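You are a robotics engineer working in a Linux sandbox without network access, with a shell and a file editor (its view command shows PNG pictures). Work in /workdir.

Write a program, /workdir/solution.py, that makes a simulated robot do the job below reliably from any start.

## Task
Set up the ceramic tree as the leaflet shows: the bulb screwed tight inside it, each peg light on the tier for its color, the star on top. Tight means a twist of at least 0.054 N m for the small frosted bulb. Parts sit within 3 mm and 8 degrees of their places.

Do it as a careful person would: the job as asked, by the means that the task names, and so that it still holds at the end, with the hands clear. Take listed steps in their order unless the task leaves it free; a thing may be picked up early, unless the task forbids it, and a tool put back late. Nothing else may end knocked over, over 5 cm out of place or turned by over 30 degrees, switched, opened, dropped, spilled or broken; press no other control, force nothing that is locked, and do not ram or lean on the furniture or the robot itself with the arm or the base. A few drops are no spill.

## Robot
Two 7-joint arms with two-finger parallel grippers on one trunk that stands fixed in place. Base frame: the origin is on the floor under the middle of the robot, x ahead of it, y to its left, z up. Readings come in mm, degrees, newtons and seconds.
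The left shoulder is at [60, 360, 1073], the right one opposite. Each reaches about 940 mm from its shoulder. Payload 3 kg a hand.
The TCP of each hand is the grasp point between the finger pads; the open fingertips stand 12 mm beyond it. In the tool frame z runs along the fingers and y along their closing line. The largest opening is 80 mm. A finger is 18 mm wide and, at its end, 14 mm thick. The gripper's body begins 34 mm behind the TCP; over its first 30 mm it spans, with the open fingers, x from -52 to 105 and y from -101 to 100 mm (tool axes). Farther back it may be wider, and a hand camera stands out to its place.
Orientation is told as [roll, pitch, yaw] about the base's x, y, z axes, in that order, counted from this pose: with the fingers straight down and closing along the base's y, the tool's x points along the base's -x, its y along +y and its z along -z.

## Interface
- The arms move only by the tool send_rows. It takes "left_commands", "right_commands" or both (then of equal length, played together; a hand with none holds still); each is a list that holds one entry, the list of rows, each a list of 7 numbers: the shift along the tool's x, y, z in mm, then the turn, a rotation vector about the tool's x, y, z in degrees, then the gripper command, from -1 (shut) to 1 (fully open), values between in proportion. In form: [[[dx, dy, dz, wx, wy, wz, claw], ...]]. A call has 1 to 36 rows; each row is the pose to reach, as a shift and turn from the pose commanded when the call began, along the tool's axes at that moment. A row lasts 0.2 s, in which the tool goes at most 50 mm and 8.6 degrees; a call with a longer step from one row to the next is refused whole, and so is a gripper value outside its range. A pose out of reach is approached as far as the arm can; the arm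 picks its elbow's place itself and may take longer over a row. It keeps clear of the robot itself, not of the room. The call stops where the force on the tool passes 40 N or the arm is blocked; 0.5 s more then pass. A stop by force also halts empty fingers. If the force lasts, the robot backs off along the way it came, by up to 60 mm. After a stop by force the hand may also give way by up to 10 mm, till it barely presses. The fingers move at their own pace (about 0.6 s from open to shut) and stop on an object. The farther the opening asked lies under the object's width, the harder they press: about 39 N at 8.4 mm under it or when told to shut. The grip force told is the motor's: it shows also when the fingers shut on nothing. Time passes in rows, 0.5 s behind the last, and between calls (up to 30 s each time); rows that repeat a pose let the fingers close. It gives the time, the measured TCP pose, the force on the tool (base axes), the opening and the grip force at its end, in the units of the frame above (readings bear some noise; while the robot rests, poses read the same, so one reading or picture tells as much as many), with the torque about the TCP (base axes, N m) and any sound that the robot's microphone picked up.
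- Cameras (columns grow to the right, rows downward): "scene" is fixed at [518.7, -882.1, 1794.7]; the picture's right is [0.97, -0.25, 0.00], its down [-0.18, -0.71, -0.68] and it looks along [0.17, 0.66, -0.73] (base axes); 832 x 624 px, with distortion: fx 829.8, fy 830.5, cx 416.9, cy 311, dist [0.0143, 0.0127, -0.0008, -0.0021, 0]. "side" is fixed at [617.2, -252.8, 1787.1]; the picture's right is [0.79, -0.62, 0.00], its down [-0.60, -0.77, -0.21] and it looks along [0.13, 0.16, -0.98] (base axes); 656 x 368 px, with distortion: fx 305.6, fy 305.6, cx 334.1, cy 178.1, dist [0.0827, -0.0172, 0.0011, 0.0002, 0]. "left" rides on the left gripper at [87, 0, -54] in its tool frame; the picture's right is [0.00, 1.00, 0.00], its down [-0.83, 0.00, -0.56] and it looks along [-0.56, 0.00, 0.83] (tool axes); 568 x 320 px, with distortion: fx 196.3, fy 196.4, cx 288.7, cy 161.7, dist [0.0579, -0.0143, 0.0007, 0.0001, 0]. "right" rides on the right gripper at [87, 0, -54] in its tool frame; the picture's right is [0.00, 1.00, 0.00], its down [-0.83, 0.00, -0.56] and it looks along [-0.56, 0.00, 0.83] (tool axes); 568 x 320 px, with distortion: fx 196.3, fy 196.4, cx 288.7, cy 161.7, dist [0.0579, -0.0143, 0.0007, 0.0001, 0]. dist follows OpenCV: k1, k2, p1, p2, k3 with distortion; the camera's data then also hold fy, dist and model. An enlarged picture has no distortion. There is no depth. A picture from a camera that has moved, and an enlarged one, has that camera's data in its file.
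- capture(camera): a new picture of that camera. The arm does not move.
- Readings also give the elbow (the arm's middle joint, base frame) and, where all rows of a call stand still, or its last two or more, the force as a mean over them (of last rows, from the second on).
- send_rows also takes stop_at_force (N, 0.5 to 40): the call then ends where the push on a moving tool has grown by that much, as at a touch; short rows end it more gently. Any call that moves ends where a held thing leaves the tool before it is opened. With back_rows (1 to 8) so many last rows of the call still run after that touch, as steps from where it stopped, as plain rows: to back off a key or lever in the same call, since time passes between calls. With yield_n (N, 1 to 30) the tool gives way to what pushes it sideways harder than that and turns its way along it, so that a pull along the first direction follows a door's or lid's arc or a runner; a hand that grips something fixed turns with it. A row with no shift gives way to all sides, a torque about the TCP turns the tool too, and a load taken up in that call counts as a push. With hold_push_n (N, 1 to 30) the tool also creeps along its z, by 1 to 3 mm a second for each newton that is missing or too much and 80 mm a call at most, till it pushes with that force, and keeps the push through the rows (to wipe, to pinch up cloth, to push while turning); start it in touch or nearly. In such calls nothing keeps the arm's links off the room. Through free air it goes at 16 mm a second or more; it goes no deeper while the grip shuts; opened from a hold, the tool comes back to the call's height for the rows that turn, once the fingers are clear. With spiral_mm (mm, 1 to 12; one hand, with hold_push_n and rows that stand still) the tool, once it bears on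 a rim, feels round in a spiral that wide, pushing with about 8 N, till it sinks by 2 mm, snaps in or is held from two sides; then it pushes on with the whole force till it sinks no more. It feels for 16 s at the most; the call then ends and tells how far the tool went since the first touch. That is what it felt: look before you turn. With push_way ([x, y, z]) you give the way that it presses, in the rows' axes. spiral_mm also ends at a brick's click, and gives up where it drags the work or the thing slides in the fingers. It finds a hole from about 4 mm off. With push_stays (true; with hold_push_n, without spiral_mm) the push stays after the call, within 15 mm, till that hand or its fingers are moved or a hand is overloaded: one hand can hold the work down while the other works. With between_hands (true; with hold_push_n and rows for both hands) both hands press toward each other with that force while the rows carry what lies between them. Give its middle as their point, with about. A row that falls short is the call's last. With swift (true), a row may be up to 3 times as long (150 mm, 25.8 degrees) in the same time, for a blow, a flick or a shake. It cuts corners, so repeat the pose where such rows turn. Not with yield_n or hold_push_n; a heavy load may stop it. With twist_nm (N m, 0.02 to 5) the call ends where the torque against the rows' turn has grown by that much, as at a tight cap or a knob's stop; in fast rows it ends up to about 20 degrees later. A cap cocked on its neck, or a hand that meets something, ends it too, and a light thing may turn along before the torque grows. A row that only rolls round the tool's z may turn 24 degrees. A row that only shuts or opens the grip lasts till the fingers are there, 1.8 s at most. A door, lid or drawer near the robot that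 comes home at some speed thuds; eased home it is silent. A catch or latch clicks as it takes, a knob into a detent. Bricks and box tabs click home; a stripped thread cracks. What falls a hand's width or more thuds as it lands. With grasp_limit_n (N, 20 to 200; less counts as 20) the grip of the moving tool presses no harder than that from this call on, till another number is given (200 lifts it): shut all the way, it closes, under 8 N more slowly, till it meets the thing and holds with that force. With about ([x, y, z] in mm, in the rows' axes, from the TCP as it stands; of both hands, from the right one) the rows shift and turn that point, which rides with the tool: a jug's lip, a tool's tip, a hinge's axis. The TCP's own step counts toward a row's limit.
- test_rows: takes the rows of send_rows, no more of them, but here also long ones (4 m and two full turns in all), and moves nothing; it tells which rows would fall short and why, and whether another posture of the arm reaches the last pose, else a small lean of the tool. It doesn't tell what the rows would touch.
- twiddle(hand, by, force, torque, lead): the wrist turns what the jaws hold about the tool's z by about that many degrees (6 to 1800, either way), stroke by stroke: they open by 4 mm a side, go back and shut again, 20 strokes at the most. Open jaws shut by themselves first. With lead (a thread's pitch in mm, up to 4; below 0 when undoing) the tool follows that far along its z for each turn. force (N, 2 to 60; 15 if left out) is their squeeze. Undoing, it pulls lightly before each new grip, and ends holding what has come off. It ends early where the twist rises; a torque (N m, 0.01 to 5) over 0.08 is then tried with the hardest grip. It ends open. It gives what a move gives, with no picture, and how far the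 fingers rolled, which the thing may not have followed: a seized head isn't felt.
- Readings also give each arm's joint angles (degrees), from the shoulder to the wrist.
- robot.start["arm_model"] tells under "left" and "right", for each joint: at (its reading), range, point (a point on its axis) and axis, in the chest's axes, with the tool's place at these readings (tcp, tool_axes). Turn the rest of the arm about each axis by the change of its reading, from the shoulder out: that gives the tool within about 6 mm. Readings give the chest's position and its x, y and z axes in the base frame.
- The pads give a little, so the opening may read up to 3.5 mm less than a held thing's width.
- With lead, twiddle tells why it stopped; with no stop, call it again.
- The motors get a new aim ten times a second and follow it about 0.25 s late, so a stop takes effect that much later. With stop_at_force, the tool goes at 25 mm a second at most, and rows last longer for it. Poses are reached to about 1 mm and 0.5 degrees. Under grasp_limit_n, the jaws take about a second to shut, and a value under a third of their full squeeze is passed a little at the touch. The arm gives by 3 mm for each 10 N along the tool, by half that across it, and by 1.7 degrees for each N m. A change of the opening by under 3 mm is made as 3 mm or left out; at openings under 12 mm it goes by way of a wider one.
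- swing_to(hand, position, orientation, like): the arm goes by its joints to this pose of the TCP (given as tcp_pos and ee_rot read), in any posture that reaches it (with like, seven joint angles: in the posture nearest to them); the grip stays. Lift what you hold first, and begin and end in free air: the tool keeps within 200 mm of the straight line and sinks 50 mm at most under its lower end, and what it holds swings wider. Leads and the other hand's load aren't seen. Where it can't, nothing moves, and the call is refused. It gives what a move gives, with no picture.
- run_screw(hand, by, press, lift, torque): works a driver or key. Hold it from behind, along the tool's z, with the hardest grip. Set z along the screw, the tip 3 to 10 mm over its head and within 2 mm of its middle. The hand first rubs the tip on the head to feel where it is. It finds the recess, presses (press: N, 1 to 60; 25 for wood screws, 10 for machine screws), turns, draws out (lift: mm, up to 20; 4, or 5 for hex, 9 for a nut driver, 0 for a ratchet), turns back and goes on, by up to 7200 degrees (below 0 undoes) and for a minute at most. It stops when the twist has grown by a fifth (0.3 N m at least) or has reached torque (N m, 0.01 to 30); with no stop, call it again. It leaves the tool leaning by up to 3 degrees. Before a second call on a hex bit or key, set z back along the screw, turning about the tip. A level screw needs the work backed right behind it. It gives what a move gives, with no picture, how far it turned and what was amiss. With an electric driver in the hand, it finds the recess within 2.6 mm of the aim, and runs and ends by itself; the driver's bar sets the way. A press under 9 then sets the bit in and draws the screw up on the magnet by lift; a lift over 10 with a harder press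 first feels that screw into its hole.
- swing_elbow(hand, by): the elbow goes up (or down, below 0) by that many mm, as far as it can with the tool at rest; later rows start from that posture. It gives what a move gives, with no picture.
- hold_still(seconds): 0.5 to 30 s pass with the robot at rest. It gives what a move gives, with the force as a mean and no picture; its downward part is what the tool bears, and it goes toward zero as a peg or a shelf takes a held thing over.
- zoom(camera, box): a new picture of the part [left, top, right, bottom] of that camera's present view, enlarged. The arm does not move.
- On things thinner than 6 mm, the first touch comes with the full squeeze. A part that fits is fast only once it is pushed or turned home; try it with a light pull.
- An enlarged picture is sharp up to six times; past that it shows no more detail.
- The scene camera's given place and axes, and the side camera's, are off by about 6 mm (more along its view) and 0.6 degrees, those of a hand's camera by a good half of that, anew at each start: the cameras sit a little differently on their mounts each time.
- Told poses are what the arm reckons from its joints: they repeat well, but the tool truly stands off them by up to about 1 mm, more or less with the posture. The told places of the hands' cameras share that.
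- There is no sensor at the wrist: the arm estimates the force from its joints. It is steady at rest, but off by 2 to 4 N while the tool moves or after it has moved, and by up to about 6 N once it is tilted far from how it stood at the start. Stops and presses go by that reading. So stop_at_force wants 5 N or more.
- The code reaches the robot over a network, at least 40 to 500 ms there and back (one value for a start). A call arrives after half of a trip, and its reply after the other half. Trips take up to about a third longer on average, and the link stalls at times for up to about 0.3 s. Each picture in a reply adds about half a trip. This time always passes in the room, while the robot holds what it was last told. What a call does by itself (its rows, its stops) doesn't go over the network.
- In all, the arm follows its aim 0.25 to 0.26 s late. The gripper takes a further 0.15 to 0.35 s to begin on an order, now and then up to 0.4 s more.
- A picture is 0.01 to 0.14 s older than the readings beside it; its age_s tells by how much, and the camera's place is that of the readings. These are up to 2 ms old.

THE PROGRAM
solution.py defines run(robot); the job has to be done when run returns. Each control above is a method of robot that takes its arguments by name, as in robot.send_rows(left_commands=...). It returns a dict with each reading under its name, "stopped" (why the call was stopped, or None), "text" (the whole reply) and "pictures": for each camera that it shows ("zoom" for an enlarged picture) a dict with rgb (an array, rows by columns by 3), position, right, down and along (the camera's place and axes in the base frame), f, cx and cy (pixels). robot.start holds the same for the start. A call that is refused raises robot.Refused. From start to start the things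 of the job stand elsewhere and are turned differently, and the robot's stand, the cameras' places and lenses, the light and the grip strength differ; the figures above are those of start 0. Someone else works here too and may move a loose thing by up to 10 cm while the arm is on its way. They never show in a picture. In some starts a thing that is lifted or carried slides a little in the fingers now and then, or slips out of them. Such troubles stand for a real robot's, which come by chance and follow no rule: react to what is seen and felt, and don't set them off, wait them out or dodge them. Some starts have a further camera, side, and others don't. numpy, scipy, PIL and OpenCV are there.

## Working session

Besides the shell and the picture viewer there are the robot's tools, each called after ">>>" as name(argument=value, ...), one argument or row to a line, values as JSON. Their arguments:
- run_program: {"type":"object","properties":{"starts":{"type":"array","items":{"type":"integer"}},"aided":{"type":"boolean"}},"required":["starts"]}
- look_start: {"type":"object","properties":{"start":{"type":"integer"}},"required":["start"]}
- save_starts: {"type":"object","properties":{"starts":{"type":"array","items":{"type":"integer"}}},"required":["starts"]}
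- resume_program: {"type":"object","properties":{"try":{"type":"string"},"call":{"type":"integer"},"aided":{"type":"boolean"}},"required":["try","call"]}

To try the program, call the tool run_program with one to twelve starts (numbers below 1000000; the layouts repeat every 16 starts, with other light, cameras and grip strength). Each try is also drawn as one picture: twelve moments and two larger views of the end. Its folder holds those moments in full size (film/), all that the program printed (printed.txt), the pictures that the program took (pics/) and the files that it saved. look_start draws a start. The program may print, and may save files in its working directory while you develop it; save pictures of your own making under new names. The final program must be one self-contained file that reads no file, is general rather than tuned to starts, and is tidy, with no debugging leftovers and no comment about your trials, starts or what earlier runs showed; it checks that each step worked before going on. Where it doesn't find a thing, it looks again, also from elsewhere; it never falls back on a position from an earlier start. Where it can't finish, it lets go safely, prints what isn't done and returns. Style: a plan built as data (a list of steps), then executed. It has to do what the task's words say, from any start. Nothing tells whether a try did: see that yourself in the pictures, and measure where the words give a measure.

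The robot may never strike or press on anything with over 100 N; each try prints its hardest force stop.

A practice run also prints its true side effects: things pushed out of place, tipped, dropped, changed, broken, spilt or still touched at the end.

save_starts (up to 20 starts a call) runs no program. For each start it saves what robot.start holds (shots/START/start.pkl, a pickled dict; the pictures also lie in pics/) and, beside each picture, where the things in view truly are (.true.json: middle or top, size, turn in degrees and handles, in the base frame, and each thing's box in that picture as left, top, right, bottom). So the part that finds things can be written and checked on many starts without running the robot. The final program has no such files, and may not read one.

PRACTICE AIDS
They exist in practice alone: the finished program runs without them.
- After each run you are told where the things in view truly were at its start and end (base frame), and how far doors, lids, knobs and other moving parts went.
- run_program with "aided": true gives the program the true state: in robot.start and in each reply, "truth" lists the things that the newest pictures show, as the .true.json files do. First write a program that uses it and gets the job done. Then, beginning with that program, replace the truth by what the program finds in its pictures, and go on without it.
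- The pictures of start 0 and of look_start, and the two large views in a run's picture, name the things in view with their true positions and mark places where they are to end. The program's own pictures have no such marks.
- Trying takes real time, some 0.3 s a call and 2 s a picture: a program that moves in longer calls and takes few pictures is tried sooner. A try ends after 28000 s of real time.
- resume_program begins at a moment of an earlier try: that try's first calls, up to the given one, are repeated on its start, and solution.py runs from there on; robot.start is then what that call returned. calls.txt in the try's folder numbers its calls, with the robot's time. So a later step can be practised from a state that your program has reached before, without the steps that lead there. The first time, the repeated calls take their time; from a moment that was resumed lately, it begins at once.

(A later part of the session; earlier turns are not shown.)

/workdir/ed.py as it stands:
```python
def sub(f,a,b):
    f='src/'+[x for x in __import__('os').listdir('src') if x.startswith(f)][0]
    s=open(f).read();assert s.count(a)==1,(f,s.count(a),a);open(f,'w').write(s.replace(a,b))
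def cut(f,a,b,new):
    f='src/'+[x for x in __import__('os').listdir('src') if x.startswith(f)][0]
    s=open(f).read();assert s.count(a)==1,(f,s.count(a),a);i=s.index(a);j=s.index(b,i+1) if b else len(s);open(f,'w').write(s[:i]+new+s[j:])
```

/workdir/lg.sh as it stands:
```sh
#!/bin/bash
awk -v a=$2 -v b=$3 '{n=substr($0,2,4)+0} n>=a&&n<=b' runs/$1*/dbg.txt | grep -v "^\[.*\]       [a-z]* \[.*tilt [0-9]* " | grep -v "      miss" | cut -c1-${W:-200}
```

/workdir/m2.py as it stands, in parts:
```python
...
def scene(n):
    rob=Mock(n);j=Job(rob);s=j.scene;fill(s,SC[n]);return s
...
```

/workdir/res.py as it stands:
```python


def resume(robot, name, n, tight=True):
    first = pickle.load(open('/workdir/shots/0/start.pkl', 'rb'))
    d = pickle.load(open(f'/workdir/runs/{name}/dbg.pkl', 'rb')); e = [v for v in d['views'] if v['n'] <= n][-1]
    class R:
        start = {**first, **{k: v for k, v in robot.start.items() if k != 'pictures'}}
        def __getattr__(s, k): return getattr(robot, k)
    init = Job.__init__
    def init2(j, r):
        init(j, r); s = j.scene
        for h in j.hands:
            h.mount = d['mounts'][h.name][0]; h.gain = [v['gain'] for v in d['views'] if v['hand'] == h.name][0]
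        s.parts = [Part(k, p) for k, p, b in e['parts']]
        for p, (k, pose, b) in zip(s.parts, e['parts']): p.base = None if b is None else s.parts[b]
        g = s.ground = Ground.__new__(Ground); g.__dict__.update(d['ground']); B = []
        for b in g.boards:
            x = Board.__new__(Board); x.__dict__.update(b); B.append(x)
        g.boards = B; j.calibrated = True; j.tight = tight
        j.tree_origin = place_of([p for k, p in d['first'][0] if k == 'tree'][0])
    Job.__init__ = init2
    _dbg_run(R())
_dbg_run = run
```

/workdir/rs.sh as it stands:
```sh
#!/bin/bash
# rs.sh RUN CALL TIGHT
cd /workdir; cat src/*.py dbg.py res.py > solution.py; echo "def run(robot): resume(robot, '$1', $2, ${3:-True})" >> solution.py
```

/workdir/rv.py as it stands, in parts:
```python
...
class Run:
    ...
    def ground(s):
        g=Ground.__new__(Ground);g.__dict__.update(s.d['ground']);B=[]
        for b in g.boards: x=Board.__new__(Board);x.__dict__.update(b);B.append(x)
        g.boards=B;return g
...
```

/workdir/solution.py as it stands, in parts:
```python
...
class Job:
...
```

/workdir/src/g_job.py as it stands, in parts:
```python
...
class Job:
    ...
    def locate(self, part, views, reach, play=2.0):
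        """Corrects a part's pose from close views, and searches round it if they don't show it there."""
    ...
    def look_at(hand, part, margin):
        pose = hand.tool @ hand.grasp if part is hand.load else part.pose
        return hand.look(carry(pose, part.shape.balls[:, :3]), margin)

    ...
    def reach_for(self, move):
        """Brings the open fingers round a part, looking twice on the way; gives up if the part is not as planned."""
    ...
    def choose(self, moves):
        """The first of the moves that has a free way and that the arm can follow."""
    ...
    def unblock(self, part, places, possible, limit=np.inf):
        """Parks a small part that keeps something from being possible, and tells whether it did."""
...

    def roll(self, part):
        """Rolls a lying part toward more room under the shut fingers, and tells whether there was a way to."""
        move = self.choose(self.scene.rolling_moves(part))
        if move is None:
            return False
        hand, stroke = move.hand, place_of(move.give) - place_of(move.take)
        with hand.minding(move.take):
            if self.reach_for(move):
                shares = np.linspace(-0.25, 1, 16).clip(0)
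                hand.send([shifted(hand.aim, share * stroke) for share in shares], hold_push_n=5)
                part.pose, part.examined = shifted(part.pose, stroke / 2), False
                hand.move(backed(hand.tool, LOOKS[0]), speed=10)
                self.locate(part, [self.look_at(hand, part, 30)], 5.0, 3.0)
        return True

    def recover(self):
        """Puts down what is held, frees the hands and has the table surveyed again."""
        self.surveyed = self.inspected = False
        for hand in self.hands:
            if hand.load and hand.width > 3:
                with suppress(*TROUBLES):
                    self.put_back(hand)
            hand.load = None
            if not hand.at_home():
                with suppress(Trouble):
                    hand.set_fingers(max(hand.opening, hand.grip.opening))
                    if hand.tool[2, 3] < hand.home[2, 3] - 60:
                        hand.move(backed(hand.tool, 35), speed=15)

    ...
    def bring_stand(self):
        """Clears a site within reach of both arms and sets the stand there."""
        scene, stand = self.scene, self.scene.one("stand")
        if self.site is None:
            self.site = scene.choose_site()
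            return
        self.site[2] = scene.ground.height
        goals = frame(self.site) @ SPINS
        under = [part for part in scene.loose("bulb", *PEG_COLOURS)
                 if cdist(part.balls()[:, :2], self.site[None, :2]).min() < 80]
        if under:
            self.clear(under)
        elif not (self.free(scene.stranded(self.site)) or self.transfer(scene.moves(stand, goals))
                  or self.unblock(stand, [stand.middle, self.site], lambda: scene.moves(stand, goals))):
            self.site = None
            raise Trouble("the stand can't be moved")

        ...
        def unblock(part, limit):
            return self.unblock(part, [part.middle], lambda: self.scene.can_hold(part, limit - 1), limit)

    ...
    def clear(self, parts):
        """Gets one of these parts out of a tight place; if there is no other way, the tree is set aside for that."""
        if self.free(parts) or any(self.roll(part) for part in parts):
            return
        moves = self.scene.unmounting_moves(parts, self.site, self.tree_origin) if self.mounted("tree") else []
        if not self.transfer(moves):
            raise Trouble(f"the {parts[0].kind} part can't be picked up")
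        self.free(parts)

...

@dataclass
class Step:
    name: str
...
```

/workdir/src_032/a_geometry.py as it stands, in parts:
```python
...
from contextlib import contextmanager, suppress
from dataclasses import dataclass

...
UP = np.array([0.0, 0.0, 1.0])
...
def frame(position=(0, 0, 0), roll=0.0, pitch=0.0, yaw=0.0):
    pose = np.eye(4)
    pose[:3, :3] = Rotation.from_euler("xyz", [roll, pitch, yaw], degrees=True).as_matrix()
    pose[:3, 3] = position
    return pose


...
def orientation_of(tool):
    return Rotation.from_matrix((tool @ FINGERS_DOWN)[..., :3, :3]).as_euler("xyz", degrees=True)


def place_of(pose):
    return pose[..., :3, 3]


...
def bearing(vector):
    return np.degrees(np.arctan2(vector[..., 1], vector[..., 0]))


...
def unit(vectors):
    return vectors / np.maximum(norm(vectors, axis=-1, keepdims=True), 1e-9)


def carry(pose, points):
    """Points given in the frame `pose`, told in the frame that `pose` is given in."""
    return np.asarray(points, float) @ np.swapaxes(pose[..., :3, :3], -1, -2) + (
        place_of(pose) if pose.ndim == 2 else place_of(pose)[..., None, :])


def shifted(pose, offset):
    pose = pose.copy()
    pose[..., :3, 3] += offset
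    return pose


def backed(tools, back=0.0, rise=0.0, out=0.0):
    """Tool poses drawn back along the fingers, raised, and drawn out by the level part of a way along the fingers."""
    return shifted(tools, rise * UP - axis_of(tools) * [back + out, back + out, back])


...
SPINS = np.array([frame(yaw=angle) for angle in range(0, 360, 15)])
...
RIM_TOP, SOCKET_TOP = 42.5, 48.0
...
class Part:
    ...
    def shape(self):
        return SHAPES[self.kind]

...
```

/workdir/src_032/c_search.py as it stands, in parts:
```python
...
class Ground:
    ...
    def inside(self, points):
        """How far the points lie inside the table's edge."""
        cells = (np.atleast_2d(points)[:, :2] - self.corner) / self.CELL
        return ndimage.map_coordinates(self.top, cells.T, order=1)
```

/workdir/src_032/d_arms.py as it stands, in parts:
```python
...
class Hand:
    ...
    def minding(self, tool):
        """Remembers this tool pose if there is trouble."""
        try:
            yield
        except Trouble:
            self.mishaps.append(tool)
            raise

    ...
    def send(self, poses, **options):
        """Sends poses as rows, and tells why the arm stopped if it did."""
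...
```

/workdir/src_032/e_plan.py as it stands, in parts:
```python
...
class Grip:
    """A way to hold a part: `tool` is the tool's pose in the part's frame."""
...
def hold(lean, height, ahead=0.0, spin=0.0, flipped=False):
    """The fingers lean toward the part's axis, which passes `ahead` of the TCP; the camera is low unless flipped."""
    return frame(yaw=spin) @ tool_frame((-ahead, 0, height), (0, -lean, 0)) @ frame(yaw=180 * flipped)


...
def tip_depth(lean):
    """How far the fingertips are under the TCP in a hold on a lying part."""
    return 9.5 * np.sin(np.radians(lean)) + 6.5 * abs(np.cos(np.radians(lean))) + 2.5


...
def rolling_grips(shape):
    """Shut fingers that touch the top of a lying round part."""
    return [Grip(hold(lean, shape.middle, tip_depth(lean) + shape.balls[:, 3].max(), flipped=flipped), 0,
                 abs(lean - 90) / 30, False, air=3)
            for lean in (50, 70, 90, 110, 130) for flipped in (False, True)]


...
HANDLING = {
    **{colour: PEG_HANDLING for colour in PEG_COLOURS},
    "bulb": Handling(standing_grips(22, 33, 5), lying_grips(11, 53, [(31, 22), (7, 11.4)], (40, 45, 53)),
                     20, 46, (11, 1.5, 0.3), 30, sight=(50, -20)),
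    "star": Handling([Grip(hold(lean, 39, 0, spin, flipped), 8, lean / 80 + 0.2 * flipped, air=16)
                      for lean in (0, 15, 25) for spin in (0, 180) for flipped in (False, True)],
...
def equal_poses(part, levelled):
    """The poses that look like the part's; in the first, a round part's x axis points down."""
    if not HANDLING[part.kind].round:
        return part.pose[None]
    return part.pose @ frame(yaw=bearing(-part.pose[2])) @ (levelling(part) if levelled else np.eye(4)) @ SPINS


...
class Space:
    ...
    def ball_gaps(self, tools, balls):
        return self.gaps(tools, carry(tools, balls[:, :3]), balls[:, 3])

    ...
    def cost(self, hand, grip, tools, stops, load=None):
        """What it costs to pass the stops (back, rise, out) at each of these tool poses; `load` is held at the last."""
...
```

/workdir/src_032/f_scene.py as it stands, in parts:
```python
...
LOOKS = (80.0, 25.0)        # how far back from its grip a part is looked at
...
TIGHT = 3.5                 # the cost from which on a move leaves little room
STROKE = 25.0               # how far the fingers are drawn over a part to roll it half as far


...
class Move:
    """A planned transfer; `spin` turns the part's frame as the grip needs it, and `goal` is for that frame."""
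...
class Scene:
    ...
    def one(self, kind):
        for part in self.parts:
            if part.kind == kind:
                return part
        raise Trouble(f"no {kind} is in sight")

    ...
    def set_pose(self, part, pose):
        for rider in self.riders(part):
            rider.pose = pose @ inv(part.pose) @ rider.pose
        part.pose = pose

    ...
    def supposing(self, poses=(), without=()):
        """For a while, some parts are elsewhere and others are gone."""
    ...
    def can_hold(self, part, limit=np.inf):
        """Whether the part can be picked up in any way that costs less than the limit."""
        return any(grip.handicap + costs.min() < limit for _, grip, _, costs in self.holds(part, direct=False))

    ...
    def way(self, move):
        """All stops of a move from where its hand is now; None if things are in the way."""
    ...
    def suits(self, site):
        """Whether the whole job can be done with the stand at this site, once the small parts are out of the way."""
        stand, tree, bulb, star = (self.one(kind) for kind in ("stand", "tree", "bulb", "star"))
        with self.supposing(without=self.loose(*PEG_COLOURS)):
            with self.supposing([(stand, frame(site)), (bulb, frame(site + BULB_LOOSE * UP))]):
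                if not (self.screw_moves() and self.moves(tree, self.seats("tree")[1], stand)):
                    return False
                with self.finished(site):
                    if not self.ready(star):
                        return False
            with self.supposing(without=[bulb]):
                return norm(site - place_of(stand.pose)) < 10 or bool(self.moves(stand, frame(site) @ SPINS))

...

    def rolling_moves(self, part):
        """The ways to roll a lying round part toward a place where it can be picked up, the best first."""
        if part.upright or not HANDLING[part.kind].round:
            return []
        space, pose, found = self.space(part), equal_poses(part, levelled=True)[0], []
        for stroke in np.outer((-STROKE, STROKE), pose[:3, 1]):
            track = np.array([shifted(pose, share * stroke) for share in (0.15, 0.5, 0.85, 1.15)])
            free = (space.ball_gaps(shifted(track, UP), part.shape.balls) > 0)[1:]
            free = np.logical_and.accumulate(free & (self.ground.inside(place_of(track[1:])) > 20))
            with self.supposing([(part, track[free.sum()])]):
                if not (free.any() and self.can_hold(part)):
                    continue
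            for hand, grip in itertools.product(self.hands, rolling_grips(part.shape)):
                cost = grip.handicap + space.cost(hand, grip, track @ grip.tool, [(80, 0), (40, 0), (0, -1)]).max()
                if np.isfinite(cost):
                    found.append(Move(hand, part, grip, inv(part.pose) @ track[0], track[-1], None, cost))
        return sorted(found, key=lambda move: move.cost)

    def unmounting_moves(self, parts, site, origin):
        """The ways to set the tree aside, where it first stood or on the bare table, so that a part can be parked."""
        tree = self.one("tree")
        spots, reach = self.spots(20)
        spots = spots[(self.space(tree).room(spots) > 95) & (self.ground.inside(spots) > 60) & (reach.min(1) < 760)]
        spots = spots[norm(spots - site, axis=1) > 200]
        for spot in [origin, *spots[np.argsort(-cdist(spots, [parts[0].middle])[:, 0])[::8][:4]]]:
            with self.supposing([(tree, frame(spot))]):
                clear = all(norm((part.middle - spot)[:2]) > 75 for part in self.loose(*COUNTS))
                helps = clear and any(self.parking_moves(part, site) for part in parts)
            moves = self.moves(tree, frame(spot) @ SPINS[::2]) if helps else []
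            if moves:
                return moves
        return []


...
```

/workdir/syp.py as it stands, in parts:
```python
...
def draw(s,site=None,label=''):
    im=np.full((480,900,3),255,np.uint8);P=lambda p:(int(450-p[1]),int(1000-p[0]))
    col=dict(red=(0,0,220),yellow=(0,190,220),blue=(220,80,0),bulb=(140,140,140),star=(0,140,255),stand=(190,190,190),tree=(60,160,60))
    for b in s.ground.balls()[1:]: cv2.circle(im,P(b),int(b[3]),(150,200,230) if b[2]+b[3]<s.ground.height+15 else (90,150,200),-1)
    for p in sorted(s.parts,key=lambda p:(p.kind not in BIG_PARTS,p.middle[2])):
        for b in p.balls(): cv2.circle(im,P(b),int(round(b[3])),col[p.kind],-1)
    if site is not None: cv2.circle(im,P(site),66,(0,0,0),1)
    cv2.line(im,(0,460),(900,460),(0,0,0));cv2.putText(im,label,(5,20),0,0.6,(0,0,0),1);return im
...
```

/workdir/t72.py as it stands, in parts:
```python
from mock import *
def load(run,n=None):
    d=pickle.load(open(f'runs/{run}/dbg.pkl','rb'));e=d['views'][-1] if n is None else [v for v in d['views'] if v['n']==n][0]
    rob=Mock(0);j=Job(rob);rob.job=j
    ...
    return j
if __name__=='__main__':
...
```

View /workdir/runs/033_start4001/film.png

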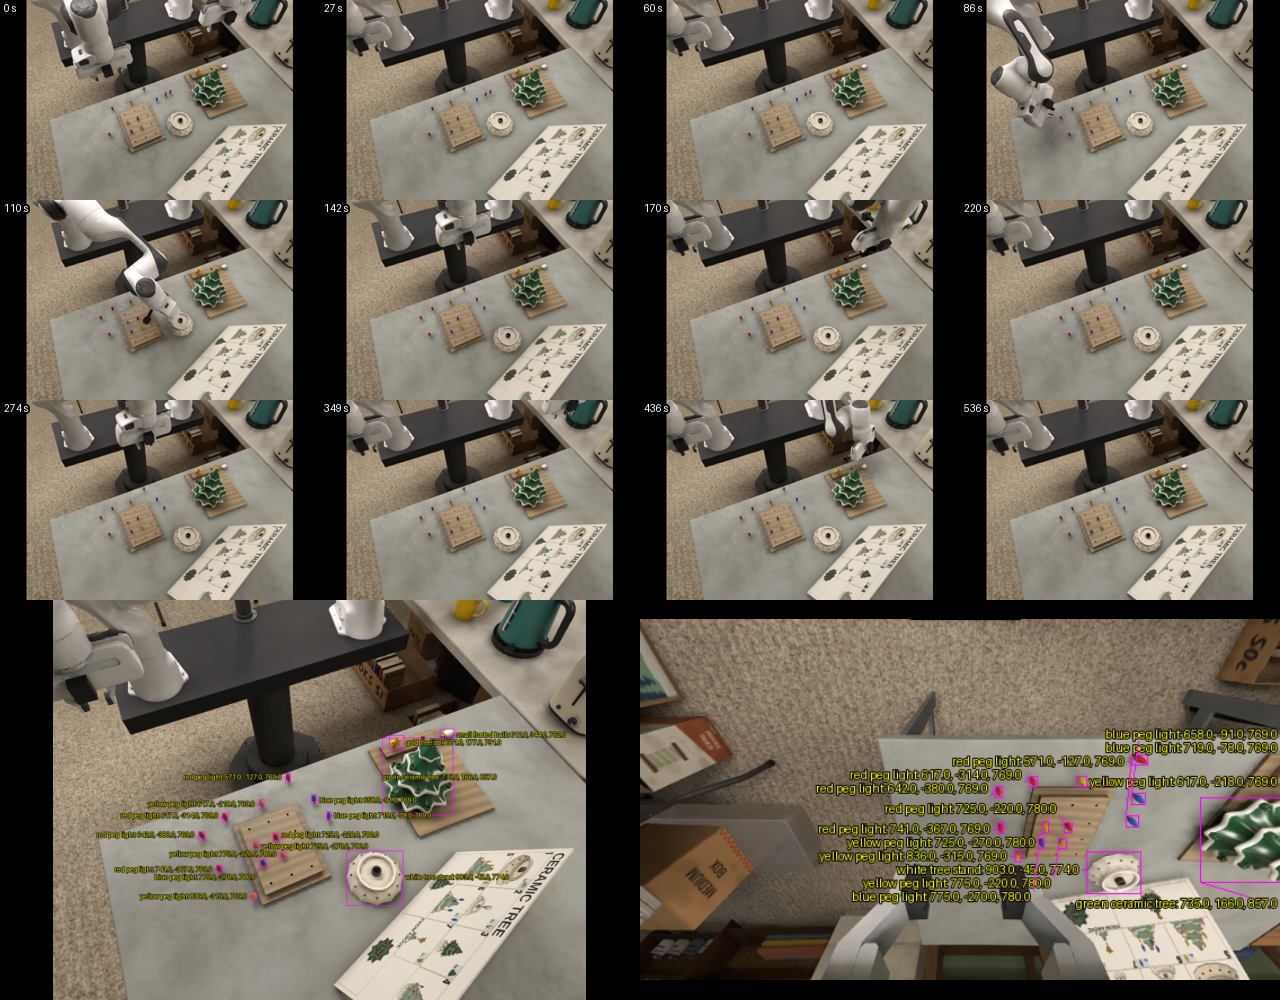

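```bash
cd /workdir; cat > /tmp/x.py <<'E'
from ed import *
sub('e','''@dataclass
class Handling:''','''def pulling_grips():
    """Shut fingers on the near side of the stand's rim: hooked behind it or, for more reach, on top of it."""
    grips = []
    for lean, flipped in itertools.product((42, 50), (False, True)):
        lead = 9.5 * np.sin(np.radians(lean)) - 6.5 * np.cos(np.radians(lean))
        grips += [Grip(hold(lean, RIM_TOP + tip_depth(90 - lean) - sink, radius + lead, flipped=flipped), 0,
                       handicap, False, air=3) for radius, sink, handicap in ((29, 2.5, 0), (38, 0, 1), (42, 0, 2))]
    return grips


@dataclass
class Handling:''')
sub('f','''STROKE = 25.0               # how far the fingers are drawn over a part to roll it half as far
''','''STROKE = 25.0               # how far the shut fingers draw a part; one that rolls follows half as far
''')
cut('f','    def rolling_moves(self','    def unmounting_moves','''    def drawing_moves(self, part, hands, grips, track):
        """The ways to press shut fingers on a part and draw them along a track of poses, the best first."""
        space, spin = self.space(part), inv(part.pose) @ track[0]
        moves = [Move(hand, part, grip, spin, track[-1], None,
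                      grip.handicap + space.cost(hand, grip, track @ grip.tool, [(80, 0), (40, 0), (0, -1)]).max())
                 for hand, grip in itertools.product(hands, grips)]
        return [move for move in moves if np.isfinite(move.cost)]

    def slides_freely(self, part, track):
        """For each pose of a track, whether the part gets there on the table and without meeting anything."""
        free = self.space(part).ball_gaps(shifted(track, 2 * UP), part.shape.balls) > 0
        return np.logical_and.accumulate(free & (self.ground.inside(place_of(track)) > 20))

    def rolling_moves(self, part):
        """The ways to roll a lying round part toward a place where it can be picked up."""
        if part.upright or not HANDLING[part.kind].round:
            return []
        pose, found = equal_poses(part, levelled=True)[0], []
        for stroke in np.outer((-STROKE, STROKE), pose[:3, 1]):
            track = np.array([shifted(pose, share * stroke) for share in (0.15, 0.5, 0.85, 1.15)])
            steps = self.slides_freely(part, track[1:]).sum()
            with self.supposing([(part, track[steps])]):
                helps = steps and self.can_hold(part)
            found += self.drawing_moves(part, self.hands, rolling_grips(part.shape), track) if helps else []
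        return sorted(found, key=lambda move: move.cost)

    def pulling_moves(self):
        """The ways to pull the stand nearer by its rim, if it is at the end of both arms' reach."""
        stand, found = self.one("stand"), []
        lines = [(place_of(stand.pose) - hand.shoulder) * [1, 1, 0] for hand in self.hands]
        if norm(lines, axis=1).min() < 850:
            return []
        for (hand, line), turn, aside in itertools.product(zip(self.hands, lines), (0, -15, 15), (0, -25, 25)):
            pose = frame(place_of(stand.pose), yaw=bearing(line) + turn)
            stroke = carry(frame(yaw=turn + aside), -STROKE * unit(line))
            track = np.array([shifted(pose, share * stroke) for share in (0, 0.5, 1)])
            if self.slides_freely(stand, track[1:]).all():
                moves = self.drawing_moves(stand, [hand], pulling_grips(), track)
                found += [replace(move, cost=move.cost + abs(aside) / 20) for move in moves]
        return sorted(found, key=lambda move: move.cost)

''')
sub('f','''"""The ways to press shut fingers on a part and draw them along a track of poses, the best first."""''','''"""The ways to press shut fingers on a part and draw them along a track of its poses."""''')
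sub('a','from dataclasses import dataclass','from dataclasses import dataclass, replace')
sub('f','''                return norm(site - place_of(stand.pose)) < 10 or bool(self.moves(stand, frame(site) @ SPINS))''',
'''                return bool(norm(site - place_of(stand.pose)) < 10 or self.moves(stand, frame(site) @ SPINS)
                            or self.pulling_moves())''')
cut('g','    def roll(self, part):','    def recover(self):','''    def draw(self, moves):
        """Rolls or pulls a part along under the shut fingers, and tells whether there was a way to."""
        move = self.choose(moves)
        if move is None:
            return False
        hand, part, stroke = move.hand, move.part, place_of(move.give) - place_of(move.take)
        with hand.minding(move.take):
            if self.reach_for(move):
                poses = [shifted(hand.aim, share * stroke) for share in np.linspace(-0.25, 1, 16).clip(0)]
                hand.send(poses, hold_push_n=6, push_way=(-hand.aim[2, :3]).tolist())
                part.examined = False
                self.scene.set_pose(part, shifted(part.pose, stroke if part.upright else stroke / 2))
                hand.move(backed(hand.tool, rise=8), backed(hand.tool, LOOKS[0]), speed=10)
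                self.locate(part, [self.look_at(hand, part, 30)], 5.0, 3.0)
        return True

''')
sub('g','any(self.roll(part) for part in parts)','any(self.draw(self.scene.rolling_moves(part)) for part in parts)')
sub('g','''                  or self.unblock(stand, [stand.middle, self.site], lambda: scene.moves(stand, goals))):''',
'''                  or self.draw(scene.pulling_moves())
                  or self.unblock(stand, [stand.middle, self.site],
                                  lambda: scene.moves(stand, goals) or scene.pulling_moves())):''')
E
PYTHONPATH=. python3 /tmp/x.py; awk 'length>120' src/*.py
cat > t76.py <<'E'
from t72 import *
for r in ('033_start4001','033_start4013'):
  j=load(r);s=j.scene;st=s.one('stand');P=st.pose.copy();s.ground.far_end=1100
  for dx in (0,15,25,35,40,45,50):
    st.pose=shifted(P,[dx,0,0]);t=time.time();M=s.pulling_moves()
    print(r,dx,'D %.0f'%min(norm((place_of(st.pose)-h.shoulder)[:2]) for h in j.hands),len(M),'%.1fs'%(time.time()-t),s.can_hold(st))
    for m in M[:2]: print('  ',m.hand.name,place_of(m.take),orientation_of(m.take),place_of(m.give),'%.2f'%m.cost,m.grip.handicap,bool(s.way(m)))
E
OMP_NUM_THREADS=1 python3 t76.py; sed -n 80,90p runs/033_start4001/calls.txt
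```

```text
033_start4001 0 D 901 48 0.4s False
   right [875.3 -55.9 804.6] [ -0.  -42.   20.5] [851.8 -64.7 804.6] 0.63 0 True
   right [873.5 -48.2 804.6] [   0.    42.  -174.5] [848.6 -50.6 804.6] 0.70 0 True
033_start4001 15 D 915 56 0.4s False
   right [890.2 -55.8 804.6] [  0.  -42.   20.1] [866.7 -64.4 804.6] 0.57 0 True
   right [886.9 -48.1 804.3] [   0.    50.  -174.9] [862.  -50.4 804.3] 0.98 0 True
033_start4001 25 D 924 59 0.3s False
   right [900.2 -55.7 804.6] [ -0.  -42.   19.9] [876.7 -64.2 804.6] 1.48 0 True
   right [891.7 -58.7 807.1] [ -0.  -42.   19.9] [868.2 -67.3 807.1] 1.56 1 True
033_start4001 35 D 934 40 0.3s False
   right [901.7 -58.6 807.1] [ -0.  -42.   19.7] [878.1 -67.  807.1] 2.46 1 True
   right [897.9 -48.7 806.8] [   0.    50.  -175.3] [873.  -50.7 806.8] 2.57 1 True
033_start4001 40 D 938 33 0.2s False
   right [906.6 -58.5 807.1] [  0.  -42.   19.6] [883.1 -66.9 807.1] 2.99 1 True
   right [902.9 -48.6 806.8] [   0.    50.  -175.4] [878.  -50.6 806.8] 3.10 1 True
033_start4001 45 D 943 10 0.2s False
   right [910.1 -59.  806.8] [   0.    50.  -160.5] [886.6 -67.3 806.8] 3.64 1 True
   right [903.9 -48.8 806.8] [   0.    50.  -175.5] [879.  -50.8 806.8] 4.19 2 True
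033_start4001 50 D 948 0 0.2s False
033_start4013 0 D 907 101 0.4s False
   left [878.   45.9 803.1] [  0. -42. -21.] [854.6  54.8 803.1] 0.38 0 True
   left [876.1  38.1 803.1] [  0. -42.  -6.] [851.3  40.7 803.1] 0.48 0 True
033_start4013 15 D 921 65 0.3s False
   left [892.9  45.7 803.1] [  0.  -42.  -20.7] [869.5  54.5 803.1] 1.14 0 True
   left [889.5  38.1 802.8] [  0.   50.  174.3] [864.7  40.6 802.8] 1.26 0 True
033_start4013 25 D 930 46 0.3s False
   left [894.4  48.7 805.6] [  0.  -42.  -20.4] [871.   57.5 805.6] 2.11 1 True
   left [890.6  38.8 805.3] [  0.   50.  174.6] [865.7  41.2 805.3] 2.26 1 True
033_start4013 35 D 940 18 0.2s False
   left [900.6  38.7 805.3] [  0.   50.  174.8] [875.7  41.  805.3] 3.28 1 True
   left [900.6  50.  805.6] [  0.  -42.  -20.2] [877.2  58.6 805.6] 3.72 2 True
033_start4013 40 D 944 5 0.2s False
   left [901.6  39.  805.3] [  0.   50.  174.9] [876.7  41.2 805.3] 4.37 2 True
   left [904.1  50.5 805.3] [  0.   50.  159.9] [880.7  59.1 805.3] 4.88 2 True
033_start4013 45 D 949 0 0.2s False
033_start4013 50 D 954 0 0.2s False
80 142.3 s zoom
81 144.5 s send_rows
82 144.6 s zoom
83 151.4 s send_rows
84 154.8 s send_rows
85 154.8 s zoom
86 159.2 s send_rows
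87 159.3 s zoom
88 161.1 s send_rows
89 162.9 s send_rows
90 165.4 s send_rows
```

```bash
cd /workdir; ./rs.sh 033_start4001 65 False
```

```text
(no output)
```

>>> resume_program(
  try="033_start4001",
  call=65,
  aided=true,
)

```text
start 4001: the program ran to its end; ended at 906 s after 428 calls; force stops 0; side effects: none; picture: runs/034_start4001/film.png
truly, at the start (base frame, mm): white tree stand middle [822.0, -43.0, 774.0], turned -84.0 degrees; green ceramic tree middle [735.0, 166.0, 857.0], turned 4.0 degrees; red peg light middle [617.0, -314.0, 769.0], turned -92.0 degrees; red peg light middle [649.0, -37.0, 769.0], turned -86.0 degrees; red peg light middle [571.0, -127.0, 769.0], turned 128.0 degrees; red peg light middle [725.0, -220.0, 780.0], turned 180.0 degrees; red peg light middle [741.0, -367.0, 769.0], turned -122.0 degrees; yellow peg light middle [617.0, -218.0, 769.0], turned -130.0 degrees; yellow peg light middle [775.0, -220.0, 780.0], turned 180.0 degrees; yellow peg light middle [836.0, -315.0, 769.0], turned 54.0 degrees; yellow peg light middle [725.0, -270.0, 780.0], turned 180.0 degrees; blue peg light middle [644.0, -8.0, 769.0], turned 164.0 degrees; blue peg light middle [658.0, -91.0, 769.0], turned 94.0 degrees; blue peg light middle [775.0, -270.0, 780.0], turned 180.0 degrees; gold tree star middle [601.0, 177.0, 791.0], turned -92.0 degrees; small frosted bulb middle [612.0, 344.0, 762.0], turned 52.0 degrees
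truly, at the end (base frame, mm): white tree stand middle [640.0, 21.0, 774.0], turned -76.0 degrees; green ceramic tree middle [641.0, 22.0, 882.0], turned -167.0 degrees; red peg light middle [708.0, 61.0, 830.0], turned 45.0 degrees; red peg light middle [611.0, -51.0, 830.0], turned -132.0 degrees; red peg light middle [624.0, 97.0, 830.0], turned -26.0 degrees; red peg light middle [564.0, 27.0, 830.0], turned 56.0 degrees; red peg light middle [701.0, -30.0, 830.0], turned -13.0 degrees; yellow peg light middle [672.0, 70.0, 876.0], turned 145.0 degrees; yellow peg light middle [611.0, -28.0, 876.0], turned 134.0 degrees; yellow peg light middle [691.0, -10.0, 876.0], turned 113.0 degrees; yellow peg light middle [592.0, 51.0, 876.0], turned 103.0 degrees; blue peg light middle [679.0, 9.0, 920.0], turned 178.0 degrees; blue peg light middle [613.0, -6.0, 920.0], turned 62.0 degrees; blue peg light middle [633.0, 59.0, 920.0], turned -13.0 degrees; gold tree star middle [642.0, 21.0, 999.0], turned -166.0 degrees; small frosted bulb middle [640.0, 21.0, 811.0], turned 176.0 degrees
The tree is set up.
```

```bash
cd /workdir; W=300 ./lg.sh 034_start4001 15 60 | sed 's/J \[.*E \[[^]]*\]//' | head -80;  grep -E "TROUBLE|SLIDE|WORLD" runs/034_start4001/dbg.txt | cut -c1-200
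```

```text
[  15  146.5]      send_rows r [ 490.4 -450.6 1103. ] [0.1 0.1 0.1] w 33.7 F [ 1.6  0.6 -1.7] Tz 0.24    
[  16  149.9]      send_rows l [598.8 371.7 837.5] [  0.  -19.9 -60. ] w 50.0 F [-0.2 -1.9 -1.9] Tz 0.05    
[  18  154.4]      send_rows l [588.4 334.3 837.3] [  0.  -20.   30.1] w 50.0 F [ 2.2 -2.6  0.2] Tz 0.31    
[  19  154.4]   fit locate bulb [17, 19] q 0.87 moved [-0.8  0.  -0.2] turn [ 0.5  0.1 -0.2] ERR [-0.2 -0.5  0.9] tilt 100.2/100
[  20  158.8]      send_rows l [ 489.7  450.3 1103.5] [ 0.  -0.1  0.1] w 50.0 F [-0.4 -1.6 -1. ] Tz 0.1    
[  21  163.5]      swing_to l [ 489.8  449.8 1103.6] [-0.1 -0.1 -0.2] w 50.0 F [-0.2 -2.  -0.9] Tz 0.29  {'hand': 'left', 'position': [489.9, 450.1, 1103.3], 'orientation': [0, 0, 0], 'like': [-4.9, -20.3, -6.3, 135.2, -2.3, 65.1, -9.6]}  
[  22  163.5] MOVE right stand park up [876.  -55.6 804.6] [ -0.  -42.   20.4] -> [852.5 -64.4 804.6] [ -0.  -42.   20.4] cost 0.53 skew 0.0 w 0
[  23  168.3]      send_rows r [825.7 -74.  864.4] [ -0.1 -41.9  20.3] w 4.1 F [ 0.  -2.  -3.4] Tz 0.33    
[  24  168.3]   fit locate stand [24] q 0.95 moved [-1.3 -0.2 -1. ] turn [ 0.   0.  -0.4] ERR [ 0.3 -0.1 -0.4] tilt 0.0/0 yaw 6.1/-84.0
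[  25  170.3]      send_rows r [858.3 -61.  822.5] [ -0.1 -41.9  20.3] w 4.1 F [ 0.9 -0.8 -1.8] Tz 0.17    
[  26  170.3]   fit locate stand [24, 26] q 0.95 moved [ 0.2  0.1 -0.1] turn [0.  0.  0.1] ERR [ 0.4 -0.1 -0.5] tilt 0.0/0 yaw 6.2/-84.0
[  27  172.5]      send_rows r [875.  -55.4 803.6] [ -0.1 -41.9  20.3] w 4.1 F [ 0.7 -0.4  0.5] Tz 0.08    
[  28  176.2]   WORLD white tree stand [903. -45. 774.] -> [883. -53. 774.] tcp dist 39
[  28  176.2]      send_rows r [855.1 -63.5 799.2] [ -0.  -42.7  20.3] w 4.1 F [7.1 2.5 6.1] Tz 0.04  {'hold_push_n': 6, 'push_way': [0.6688065420300592, 0.00032504157466180423, 0.7434364153616432]}  
[  29  180.0]      send_rows r [802.2 -82.6 853.3] [  0.  -42.1  20.3] w 4.1 F [ 2.3 -0.1 -1.6] Tz 0.26    
[  30  180.0]   fit locate stand [30] q 0.98 moved [ 0.8  0.2 -0. ] turn [0.  0.  0.5] ERR [ 0.8  0.3 -0.5] tilt 0.0/0 yaw 6.7/-83.0
[  31  180.0] MOVE right stand park up [880.8 -53.7 799.7] [ -0.  -38.   21.7] -> [639.9  20.  800.9] [ -0. -38.  75.] cost 1.07 skew 0.0 w 22
[  32  182.1]      send_rows r [833.7 -71.6 862.8] [ -0.1 -38.   21.8] w 34.2 F [ 0.7 -0.8 -1.5] Tz 0.1    
[  33  182.1]   fit locate stand [33] q 0.84 moved [-0.4 -0.1 -0.1] turn [ 0.  0. -0.] ERR [ 0.5  0.2 -0.6] tilt 0.0/0 yaw 6.7/-83.0
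[  34  184.0]      send_rows r [864.9 -60.1 819.3] [ -0.  -38.   21.8] w 34.2 F [ 1.   0.8 -0.8] Tz 0.1    
[  35  184.0]   fit locate stand [33, 35] q 0.86 moved [-0.  -0.1  0.2] turn [0.  0.  0.1] ERR [ 0.4  0.1 -0.4] tilt 0.0/0 yaw 6.7/-83.0
[  36  186.3]      send_rows r [880.4 -54.1 800.2] [ -0.  -38.   21.8] w 34.2 F [ 2.9 -1.6 -1.5] Tz 0.31    
[  37  188.1]      send_rows r [880.3 -54.  800.3] [ -0.  -38.   21.8] w 21.1 F [ 2.6 -1.2 -1.5] Tz 0.32  {'grasp_limit_n': 200}  
[  38  189.4]      send_rows r [880.4 -54.3 812.4] [ -0.  -38.   21.8] w 21.1 F [ 0.8  0.7 -5.7] Tz -0.07    
[  39  196.2]      send_rows r [640.1  20.1 812.2] [ -0.  -38.1  75.1] w 21.1 F [-1.2 -1.2 -4.8] Tz 0.0    
[  40  196.2]   fit check_load stand [40] q 0.59 moved [-0.3  0.1  1.7] turn [ 2.7 -1.   0. ] ERR [0.1 1.2 2. ] tilt 3.0/0 yaw 60.0/-30.0
[  41  197.5]      send_rows r [640.6  20.1 810.1] [  0.4 -35.2  74.9] w 21.1 F [-0.7  0.6 -5.2] Tz 0.06    
[  42  199.7]      send_rows r [640.8  20.5 800.5] [  0.4 -35.2  75. ] w 20.9 F [0.4 2.3 1.2] Tz 0.06    
[  43  202.1]      send_rows r [640.7  20.4 800.4] [  0.4 -35.1  75. ] w 33.8 F [ 0.1  1.5 -0.5] Tz -0.03    
[  44  204.0]      send_rows r [632.6  -9.5 845.2] [  0.4 -35.1  75. ] w 33.8 F [-0.5  0.9 -1. ] Tz -0.01    
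[  45  204.0]   fit locate stand [45] q 0.90 moved [ 0.4  0.3 -0.8] turn [ 0.   0.  -1.4] ERR [ 0.3  0.3 -0.4] tilt 0.0/0 yaw 58.6/-31.0
[  46  208.9]      send_rows r [ 488.8 -449.6 1102.8] [-0.1 -0.2 -0.2] w 33.8 F [ 2.4  0.3 -0.1] Tz 0.06    
[  47  211.3]      swing_to r [ 490.4 -450.2 1103.4] [ 0.2 -0.2  0.1] w 33.8 F [ 2.4 -1.2 -0.5] Tz 0.15  {'hand': 'right', 'position': [489.9, -449.9, 1103.3], 'orientation': [0, 0, 0], 'like': [19.8, -23.1, -28.8, 135.0, -11.8, 65.7, -2.6]}  
[  48  211.3] MOVE left bulb seat lying [610.8 348.8 767.3] [  0.   47.2 101.1] -> [635.5  17.7 822.6] [  0.  -53.   28.6] cost 2.69 skew 0.0 w 22
[  49  216.6]      send_rows l [599.2 408.1 821. ] [  0.6  47.  101.5] w 34.0 F [ 0.8 -3.1 -0.8] Tz 0.11    
[  50  216.6]   fit locate bulb [50] q 0.94 moved [-0.4  0.7  0. ] turn [0. 0. 0.] ERR [-0.6  0.1  0.8] tilt 100.2/100
[  51  218.5]      send_rows l [607.  368.3 783.8] [  0.1  47.4 101.1] w 34.0 F [ 1.1 -2.4 -2.2] Tz 0.19    
[  52  218.5]   fit locate bulb [50, 52] q 0.90 moved [ 0.1 -0.3  0. ] turn [ 0. -0. -0.] ERR [-0.4 -0.2  0.8] tilt 100.2/100
[  53  223.6]      send_rows l [609.9 349.9 766.6] [  0.1  47.4 101.2] w 34.0 F [ 1.3 -3.1 -1.7] Tz -0.06    
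[  54  224.5]      send_rows l [610.9 349.4 767.8] [ -0.3  47.  100.8] w 34.0 F [ 1.  -3.3 -2.3] Tz -0.04    
[  55  226.7]      send_rows l [611.1 349.3 767.8] [ -0.3  47.  100.8] w 21.1 F [ 1.1 -4.  -2.4] Tz -0.09  {'grasp_limit_n': 20}  
[  56  229.1]      send_rows l [611.7 348.9 814.2] [ -0.3  47.  100.8] w 21.1 F [ 1.1 -4.2 -3. ] Tz 0.09    
[  57  236.1]      send_rows l [607.    0.1 889.6] [  0.2 -53.3  28.5] w 21.1 F [ 1.  -1.3  2.8] Tz -0.03    
[  58  236.1]   fit check_load bulb [58] q 0.85 moved [ 0.8 -0.2 -0.3] turn [ 0.1 -0.3 -0. ] ERR [ 0.7  0.3 -0.1] tilt 0.4/0
[  60  238.4]      send_rows l [607.4  -0.5 888.8] [  0.4 -26.2  28.5] w 21.1 F [ 2.2 -2.2  0.1] Tz 0.05    
[  28  176.2]   WORLD white tree stand [903. -45. 774.] -> [883. -53. 774.] tcp dist 39
[  80  336.6]   WORLD small frosted bulb [640.  20. 818.] -> [641.  18. 811.] tcp dist 7
```

```bash
cd /workdir; ./rs.sh 033_start4001 65 False; cat >> solution.py <<'E'
_cal = Job.survey
def survey(j):
    if 'pushed' not in _S:
        _S['pushed'] = 1; h = j.hands[1]; h.opening = 3
        T = frame((903, -45, 750), yaw=20.5) @ hold(42, 43, 72)
        h.move(backed(T, 60), T, speed=15); h.move(shifted(T, 54 * frame(yaw=20.5)[:3, 0]), speed=3); h.move(backed(h.tool, 80), speed=10)
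    _cal(j)
Job.survey = survey
def stop(j, kind): raise KeyError('stop')
Job.mount = stop
E
```

```text
(no output)
```

>>> resume_program(
  try="033_start4001",
  call=65,
  aided=true,
)

```text
start 4001: the program ran to its end; ended at 859 s after 317 calls; force stops 1, the hardest at 40 N; side effects: none; picture: runs/035_start4001/film.png
truly, at the start (base frame, mm): white tree stand middle [822.0, -43.0, 774.0], turned -84.0 degrees; green ceramic tree middle [735.0, 166.0, 857.0], turned 4.0 degrees; red peg light middle [617.0, -314.0, 769.0], turned -92.0 degrees; red peg light middle [649.0, -37.0, 769.0], turned -86.0 degrees; red peg light middle [571.0, -127.0, 769.0], turned 128.0 degrees; red peg light middle [725.0, -220.0, 780.0], turned 180.0 degrees; red peg light middle [741.0, -367.0, 769.0], turned -122.0 degrees; yellow peg light middle [617.0, -218.0, 769.0], turned -130.0 degrees; yellow peg light middle [775.0, -220.0, 780.0], turned 180.0 degrees; yellow peg light middle [836.0, -315.0, 769.0], turned 54.0 degrees; yellow peg light middle [725.0, -270.0, 780.0], turned 180.0 degrees; blue peg light middle [644.0, -8.0, 769.0], turned 164.0 degrees; blue peg light middle [658.0, -91.0, 769.0], turned 94.0 degrees; blue peg light middle [775.0, -270.0, 780.0], turned 180.0 degrees; gold tree star middle [601.0, 177.0, 791.0], turned -92.0 degrees; small frosted bulb middle [612.0, 344.0, 762.0], turned 52.0 degrees
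truly, at the end (base frame, mm): white tree stand middle [950.0, -29.0, 774.0], turned -81.0 degrees; green ceramic tree middle [735.0, 166.0, 857.0], turned 4.0 degrees; red peg light middle [617.0, -314.0, 769.0], turned -92.0 degrees; red peg light middle [642.0, -380.0, 769.0], turned -101.0 degrees; red peg light middle [571.0, -127.0, 769.0], turned 128.0 degrees; red peg light middle [725.0, -220.0, 780.0], turned 180.0 degrees; red peg light middle [741.0, -367.0, 769.0], turned -122.0 degrees; yellow peg light middle [617.0, -218.0, 769.0], turned -130.0 degrees; yellow peg light middle [775.0, -220.0, 780.0], turned 180.0 degrees; yellow peg light middle [836.0, -315.0, 769.0], turned 54.0 degrees; yellow peg light middle [725.0, -270.0, 780.0], turned 180.0 degrees; blue peg light middle [719.0, -78.0, 769.0], turned 164.0 degrees; blue peg light middle [680.0, -439.0, 756.0], turned -177.0 degrees; blue peg light middle [775.0, -270.0, 780.0], turned 180.0 degrees; gold tree star middle [601.0, 177.0, 791.0], turned -92.0 degrees; small frosted bulb middle [612.0, 344.0, 762.0], turned 52.0 degrees
Could not set the stand within reach: the right arm was held up.
Could not set the stand within reach: the stand part is not where it was.
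Could not set the stand within reach: the stand part is not where it was.
Could not set the stand within reach: the stand can't be moved.
Could not set the stand within reach: there is no room for the stand.
Could not set the stand within reach: there is no room for the stand.
Could not set the stand within reach: there is no room for the stand.
Could not set the stand within reach: there is no room for the stand.
Not done: set the bulb into the socket; screw the bulb tight; set the tree on the stand; set the red pegs into their tier; set the yellow pegs into their tier; set the blue pegs into their tier; set the star on top; look the tree over.
```

```bash
cd /workdir; W=300 ./lg.sh 035_start4001 0 70 | sed 's/J \[.*E \[[^]]*\]//' | grep -v " l \[" | head -90 | cut -c1-220
```

```text
[   1  120.2]      send_rows r [835.6 -70.5 793.3] [ -0.3 -42.2  21.1] w 4.1 F [-0.6 -0.4 -1.4] Tz 0.24    
[   2  126.7]   WORLD white tree stand [903. -45. 774.] -> [940. -33. 774.] tcp dist 61
[   2  126.7]      send_rows r [885.2 -51.1 793.2] [ -0.3 -42.2  21. ] w 4.1 F [-2.7 -0.4 -1.2] Tz -0.02    
[   3  130.3]      send_rows r [835.7 -70.1 853.1] [ -0.3 -42.2  21. ] w 4.1 F [ 0.7 -1.7 -0.9] Tz 0.17    
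[   4  135.2]      send_rows r [ 489.9 -450.6 1102.3] [ 0.2 -0.1  0.1] w 4.1 F [ 1.7 -1.2 -0.5] Tz 0.11    
[  12  148.0]      send_rows r [ 600.2 -330.8 1100. ] [ 0.2 -0.1  0. ] w 4.1 F [ 0.   0.3 -1. ] Tz 0.2    
[  14  150.7]      send_rows r [ 600.6 -110.7 1100. ] [0. 0. 0.] w 4.1 F [-0.5 -0.1 -0.7] Tz -0.06    
[  16  152.9]      send_rows r [ 730.  -200.  1080.1] [ 0.1 11.9  0. ] w 4.1 F [ 1.2 -1.8  0.3] Tz 0.12    
[  17  152.9] IDENTIFY False 15 table 750.6904541391787 4s
[  17  152.9]       boards [(array([717. , 214.3]), 178, array([144.7, 113.1])), (array([ 747.4, -220.2]), 180, array([109.,  85.]))]
[  18  160.1]      send_rows r [ 489.9 -450.4 1103.1] [0.  0.3 0.2] w 4.1 F [ 1.1 -1.  -0.3] Tz 0.15    
[  26  175.2]      send_rows r [ 699.8 -440.3 1099.9] [ 0.   0.  49.9] w 4.1 F [0.5 0.4 1.3] Tz 0.06    
[  28  178.9]      send_rows r [ 720.6  -60.1 1090.5] [  0.2 -11.8  35. ] w 4.1 F [ 1.9 -1.3 -0.5] Tz 0.11    
[  30  181.8]      send_rows r [ 539.4 -220.1 1100.2] [ 0.1  7.9 -0.1] w 4.1 F [0.6 0.9 0.9] Tz 0.08    
[  31  181.8] IDENTIFY True 16 table 750.6904541391787 5s
[  31  181.8]       boards [(array([717.3, 214.6]), 178, array([144.7, 113.1])), (array([ 747.4, -221.2]), 180, array([109.,  85.]))]
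[  32  189.7]      send_rows r [ 489.6 -450.1 1103.2] [0.  0.1 0. ] w 4.1 F [ 2.   0.6 -0.4] Tz 0.09    
[  36  197.5]   fit locate bulb [34, 36] q 0.90 moved [-0.9  0.5  0.1] turn [-0.3 -0.1 -0. ] ERR [-0.2 -0.3  1.1] tilt 100.1/100
[  39  206.5] MOVE right stand park up [899.4 -37.4 806.8] [   0.    50.  -174.7] -> [874.5 -39.7 806.8] [   0.    50.  -174.7] cost 3.18 skew 0.0 w 0
[  40  213.1]      send_rows r [804.2 -83.5 882.6] [  0.1  45.3 167.3] w 4.1 F [ 2.4 -1.3  0.1] Tz 0.26    
[  41  215.5]      send_rows r [838.5 -43.4 859. ] [  -0.2   50.  -174.8] w 4.1 F [ 1.4 -1.9 -0.4] Tz 0.26    
[  42  215.5]   fit locate stand [42] q 0.96 moved [ 0.4  0.8 -1.6] turn [0.  0.  0.4] ERR [ 0.7  0.2 -0.9] tilt 0.0/0 yaw 8.9/-81.0
[  43  217.5]      send_rows r [881.2 -38.7 821.5] [  -0.2   50.  -174.8] w 4.1 F [ 0.4 -0.7 -1.8] Tz 0.21    
[  44  217.5]   fit locate stand [42, 44] q 0.95 moved [-0.1  0.  -0.1] turn [0. 0. 0.] ERR [ 0.6  0.2 -1. ] tilt 0.0/0 yaw 8.9/-81.0
[  45  219.3]      send_rows r [896.9 -37.1 807.8] [   0.    49.7 -174.7] w 4.1 F [ 0.5 -0.8 -1.7] Tz 0.2   stopped in row 6 (right hand): the force on the tool passed its limit at 40 N (the readings are from after the s
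[  45  219.3] TROUBLE run:2326 | bring_stand:2172 | draw:2112 | pick:2411 | reach_for:1949 | move:2417 | move:1040 the right arm was held up
[  46  220.7]      send_rows r [896.9 -37.1 807.7] [   0.    49.8 -174.7] w 4.1 F [ 0.4 -0.8 -1.6] Tz 0.21    
[  47  222.5]      send_rows r [870.1 -39.9 830.5] [   0.    49.8 -174.7] w 4.1 F [ 1.  -1.  -2.6] Tz 0.18    
[  48  228.9]      send_rows r [ 527.  -410.1 1075. ] [-0.1  4.8 18.3] w 4.1 F [ 1.4 -0.1 -1.4] Tz 0.03    
[  49  231.2]      send_rows r [ 490.1 -450.9 1102.4] [ 0.  -0.1  0.1] w 4.1 F [ 1.6 -1.2 -0.5] Tz 0.14    
[  57  244.0]      send_rows r [ 600.4 -330.2 1099.6] [ 0.  -0.1  0.1] w 4.1 F [ 2.  -1.9  0.9] Tz 0.02    
[  59  246.6]      send_rows r [ 599.4 -110.7 1099.9] [ 0.  -0.1  0.1] w 4.1 F [ 1.3 -1.3 -0.1] Tz 0.08    
[  61  248.9]      send_rows r [ 729.7 -200.  1080.2] [ 0.1 11.9  0.3] w 4.1 F [ 1.1 -0.5 -0.9] Tz -0.09    
[  62  248.9] IDENTIFY True 16 table 750.6904541391787 3s
[  62  248.9]       boards [(array([717.8, 213.8]), 178, array([144.7, 113.1])), (array([ 747.4, -221.2]), 180, array([109.,  85.]))]
[  63  255.7]      send_rows r [ 489.9 -450.1 1102.9] [0.  0.1 0.2] w 4.1 F [ 0.8 -0.6 -0.9] Tz 0.12    
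[  67  263.6]   fit locate bulb [65, 67] q 0.87 moved [-1.1 -0.  -0.2] turn [0.3 0.1 0. ] ERR [-0.1 -0.5  0.9] tilt 100.1/100
[  70  272.1] MOVE right stand park up [899.8 -47.9 807.1] [ -0.  -42.   20.4] -> [876.4 -56.6 807.1] [ -0.  -42.   20.4] cost 3.68 skew 0.0 w 0
```

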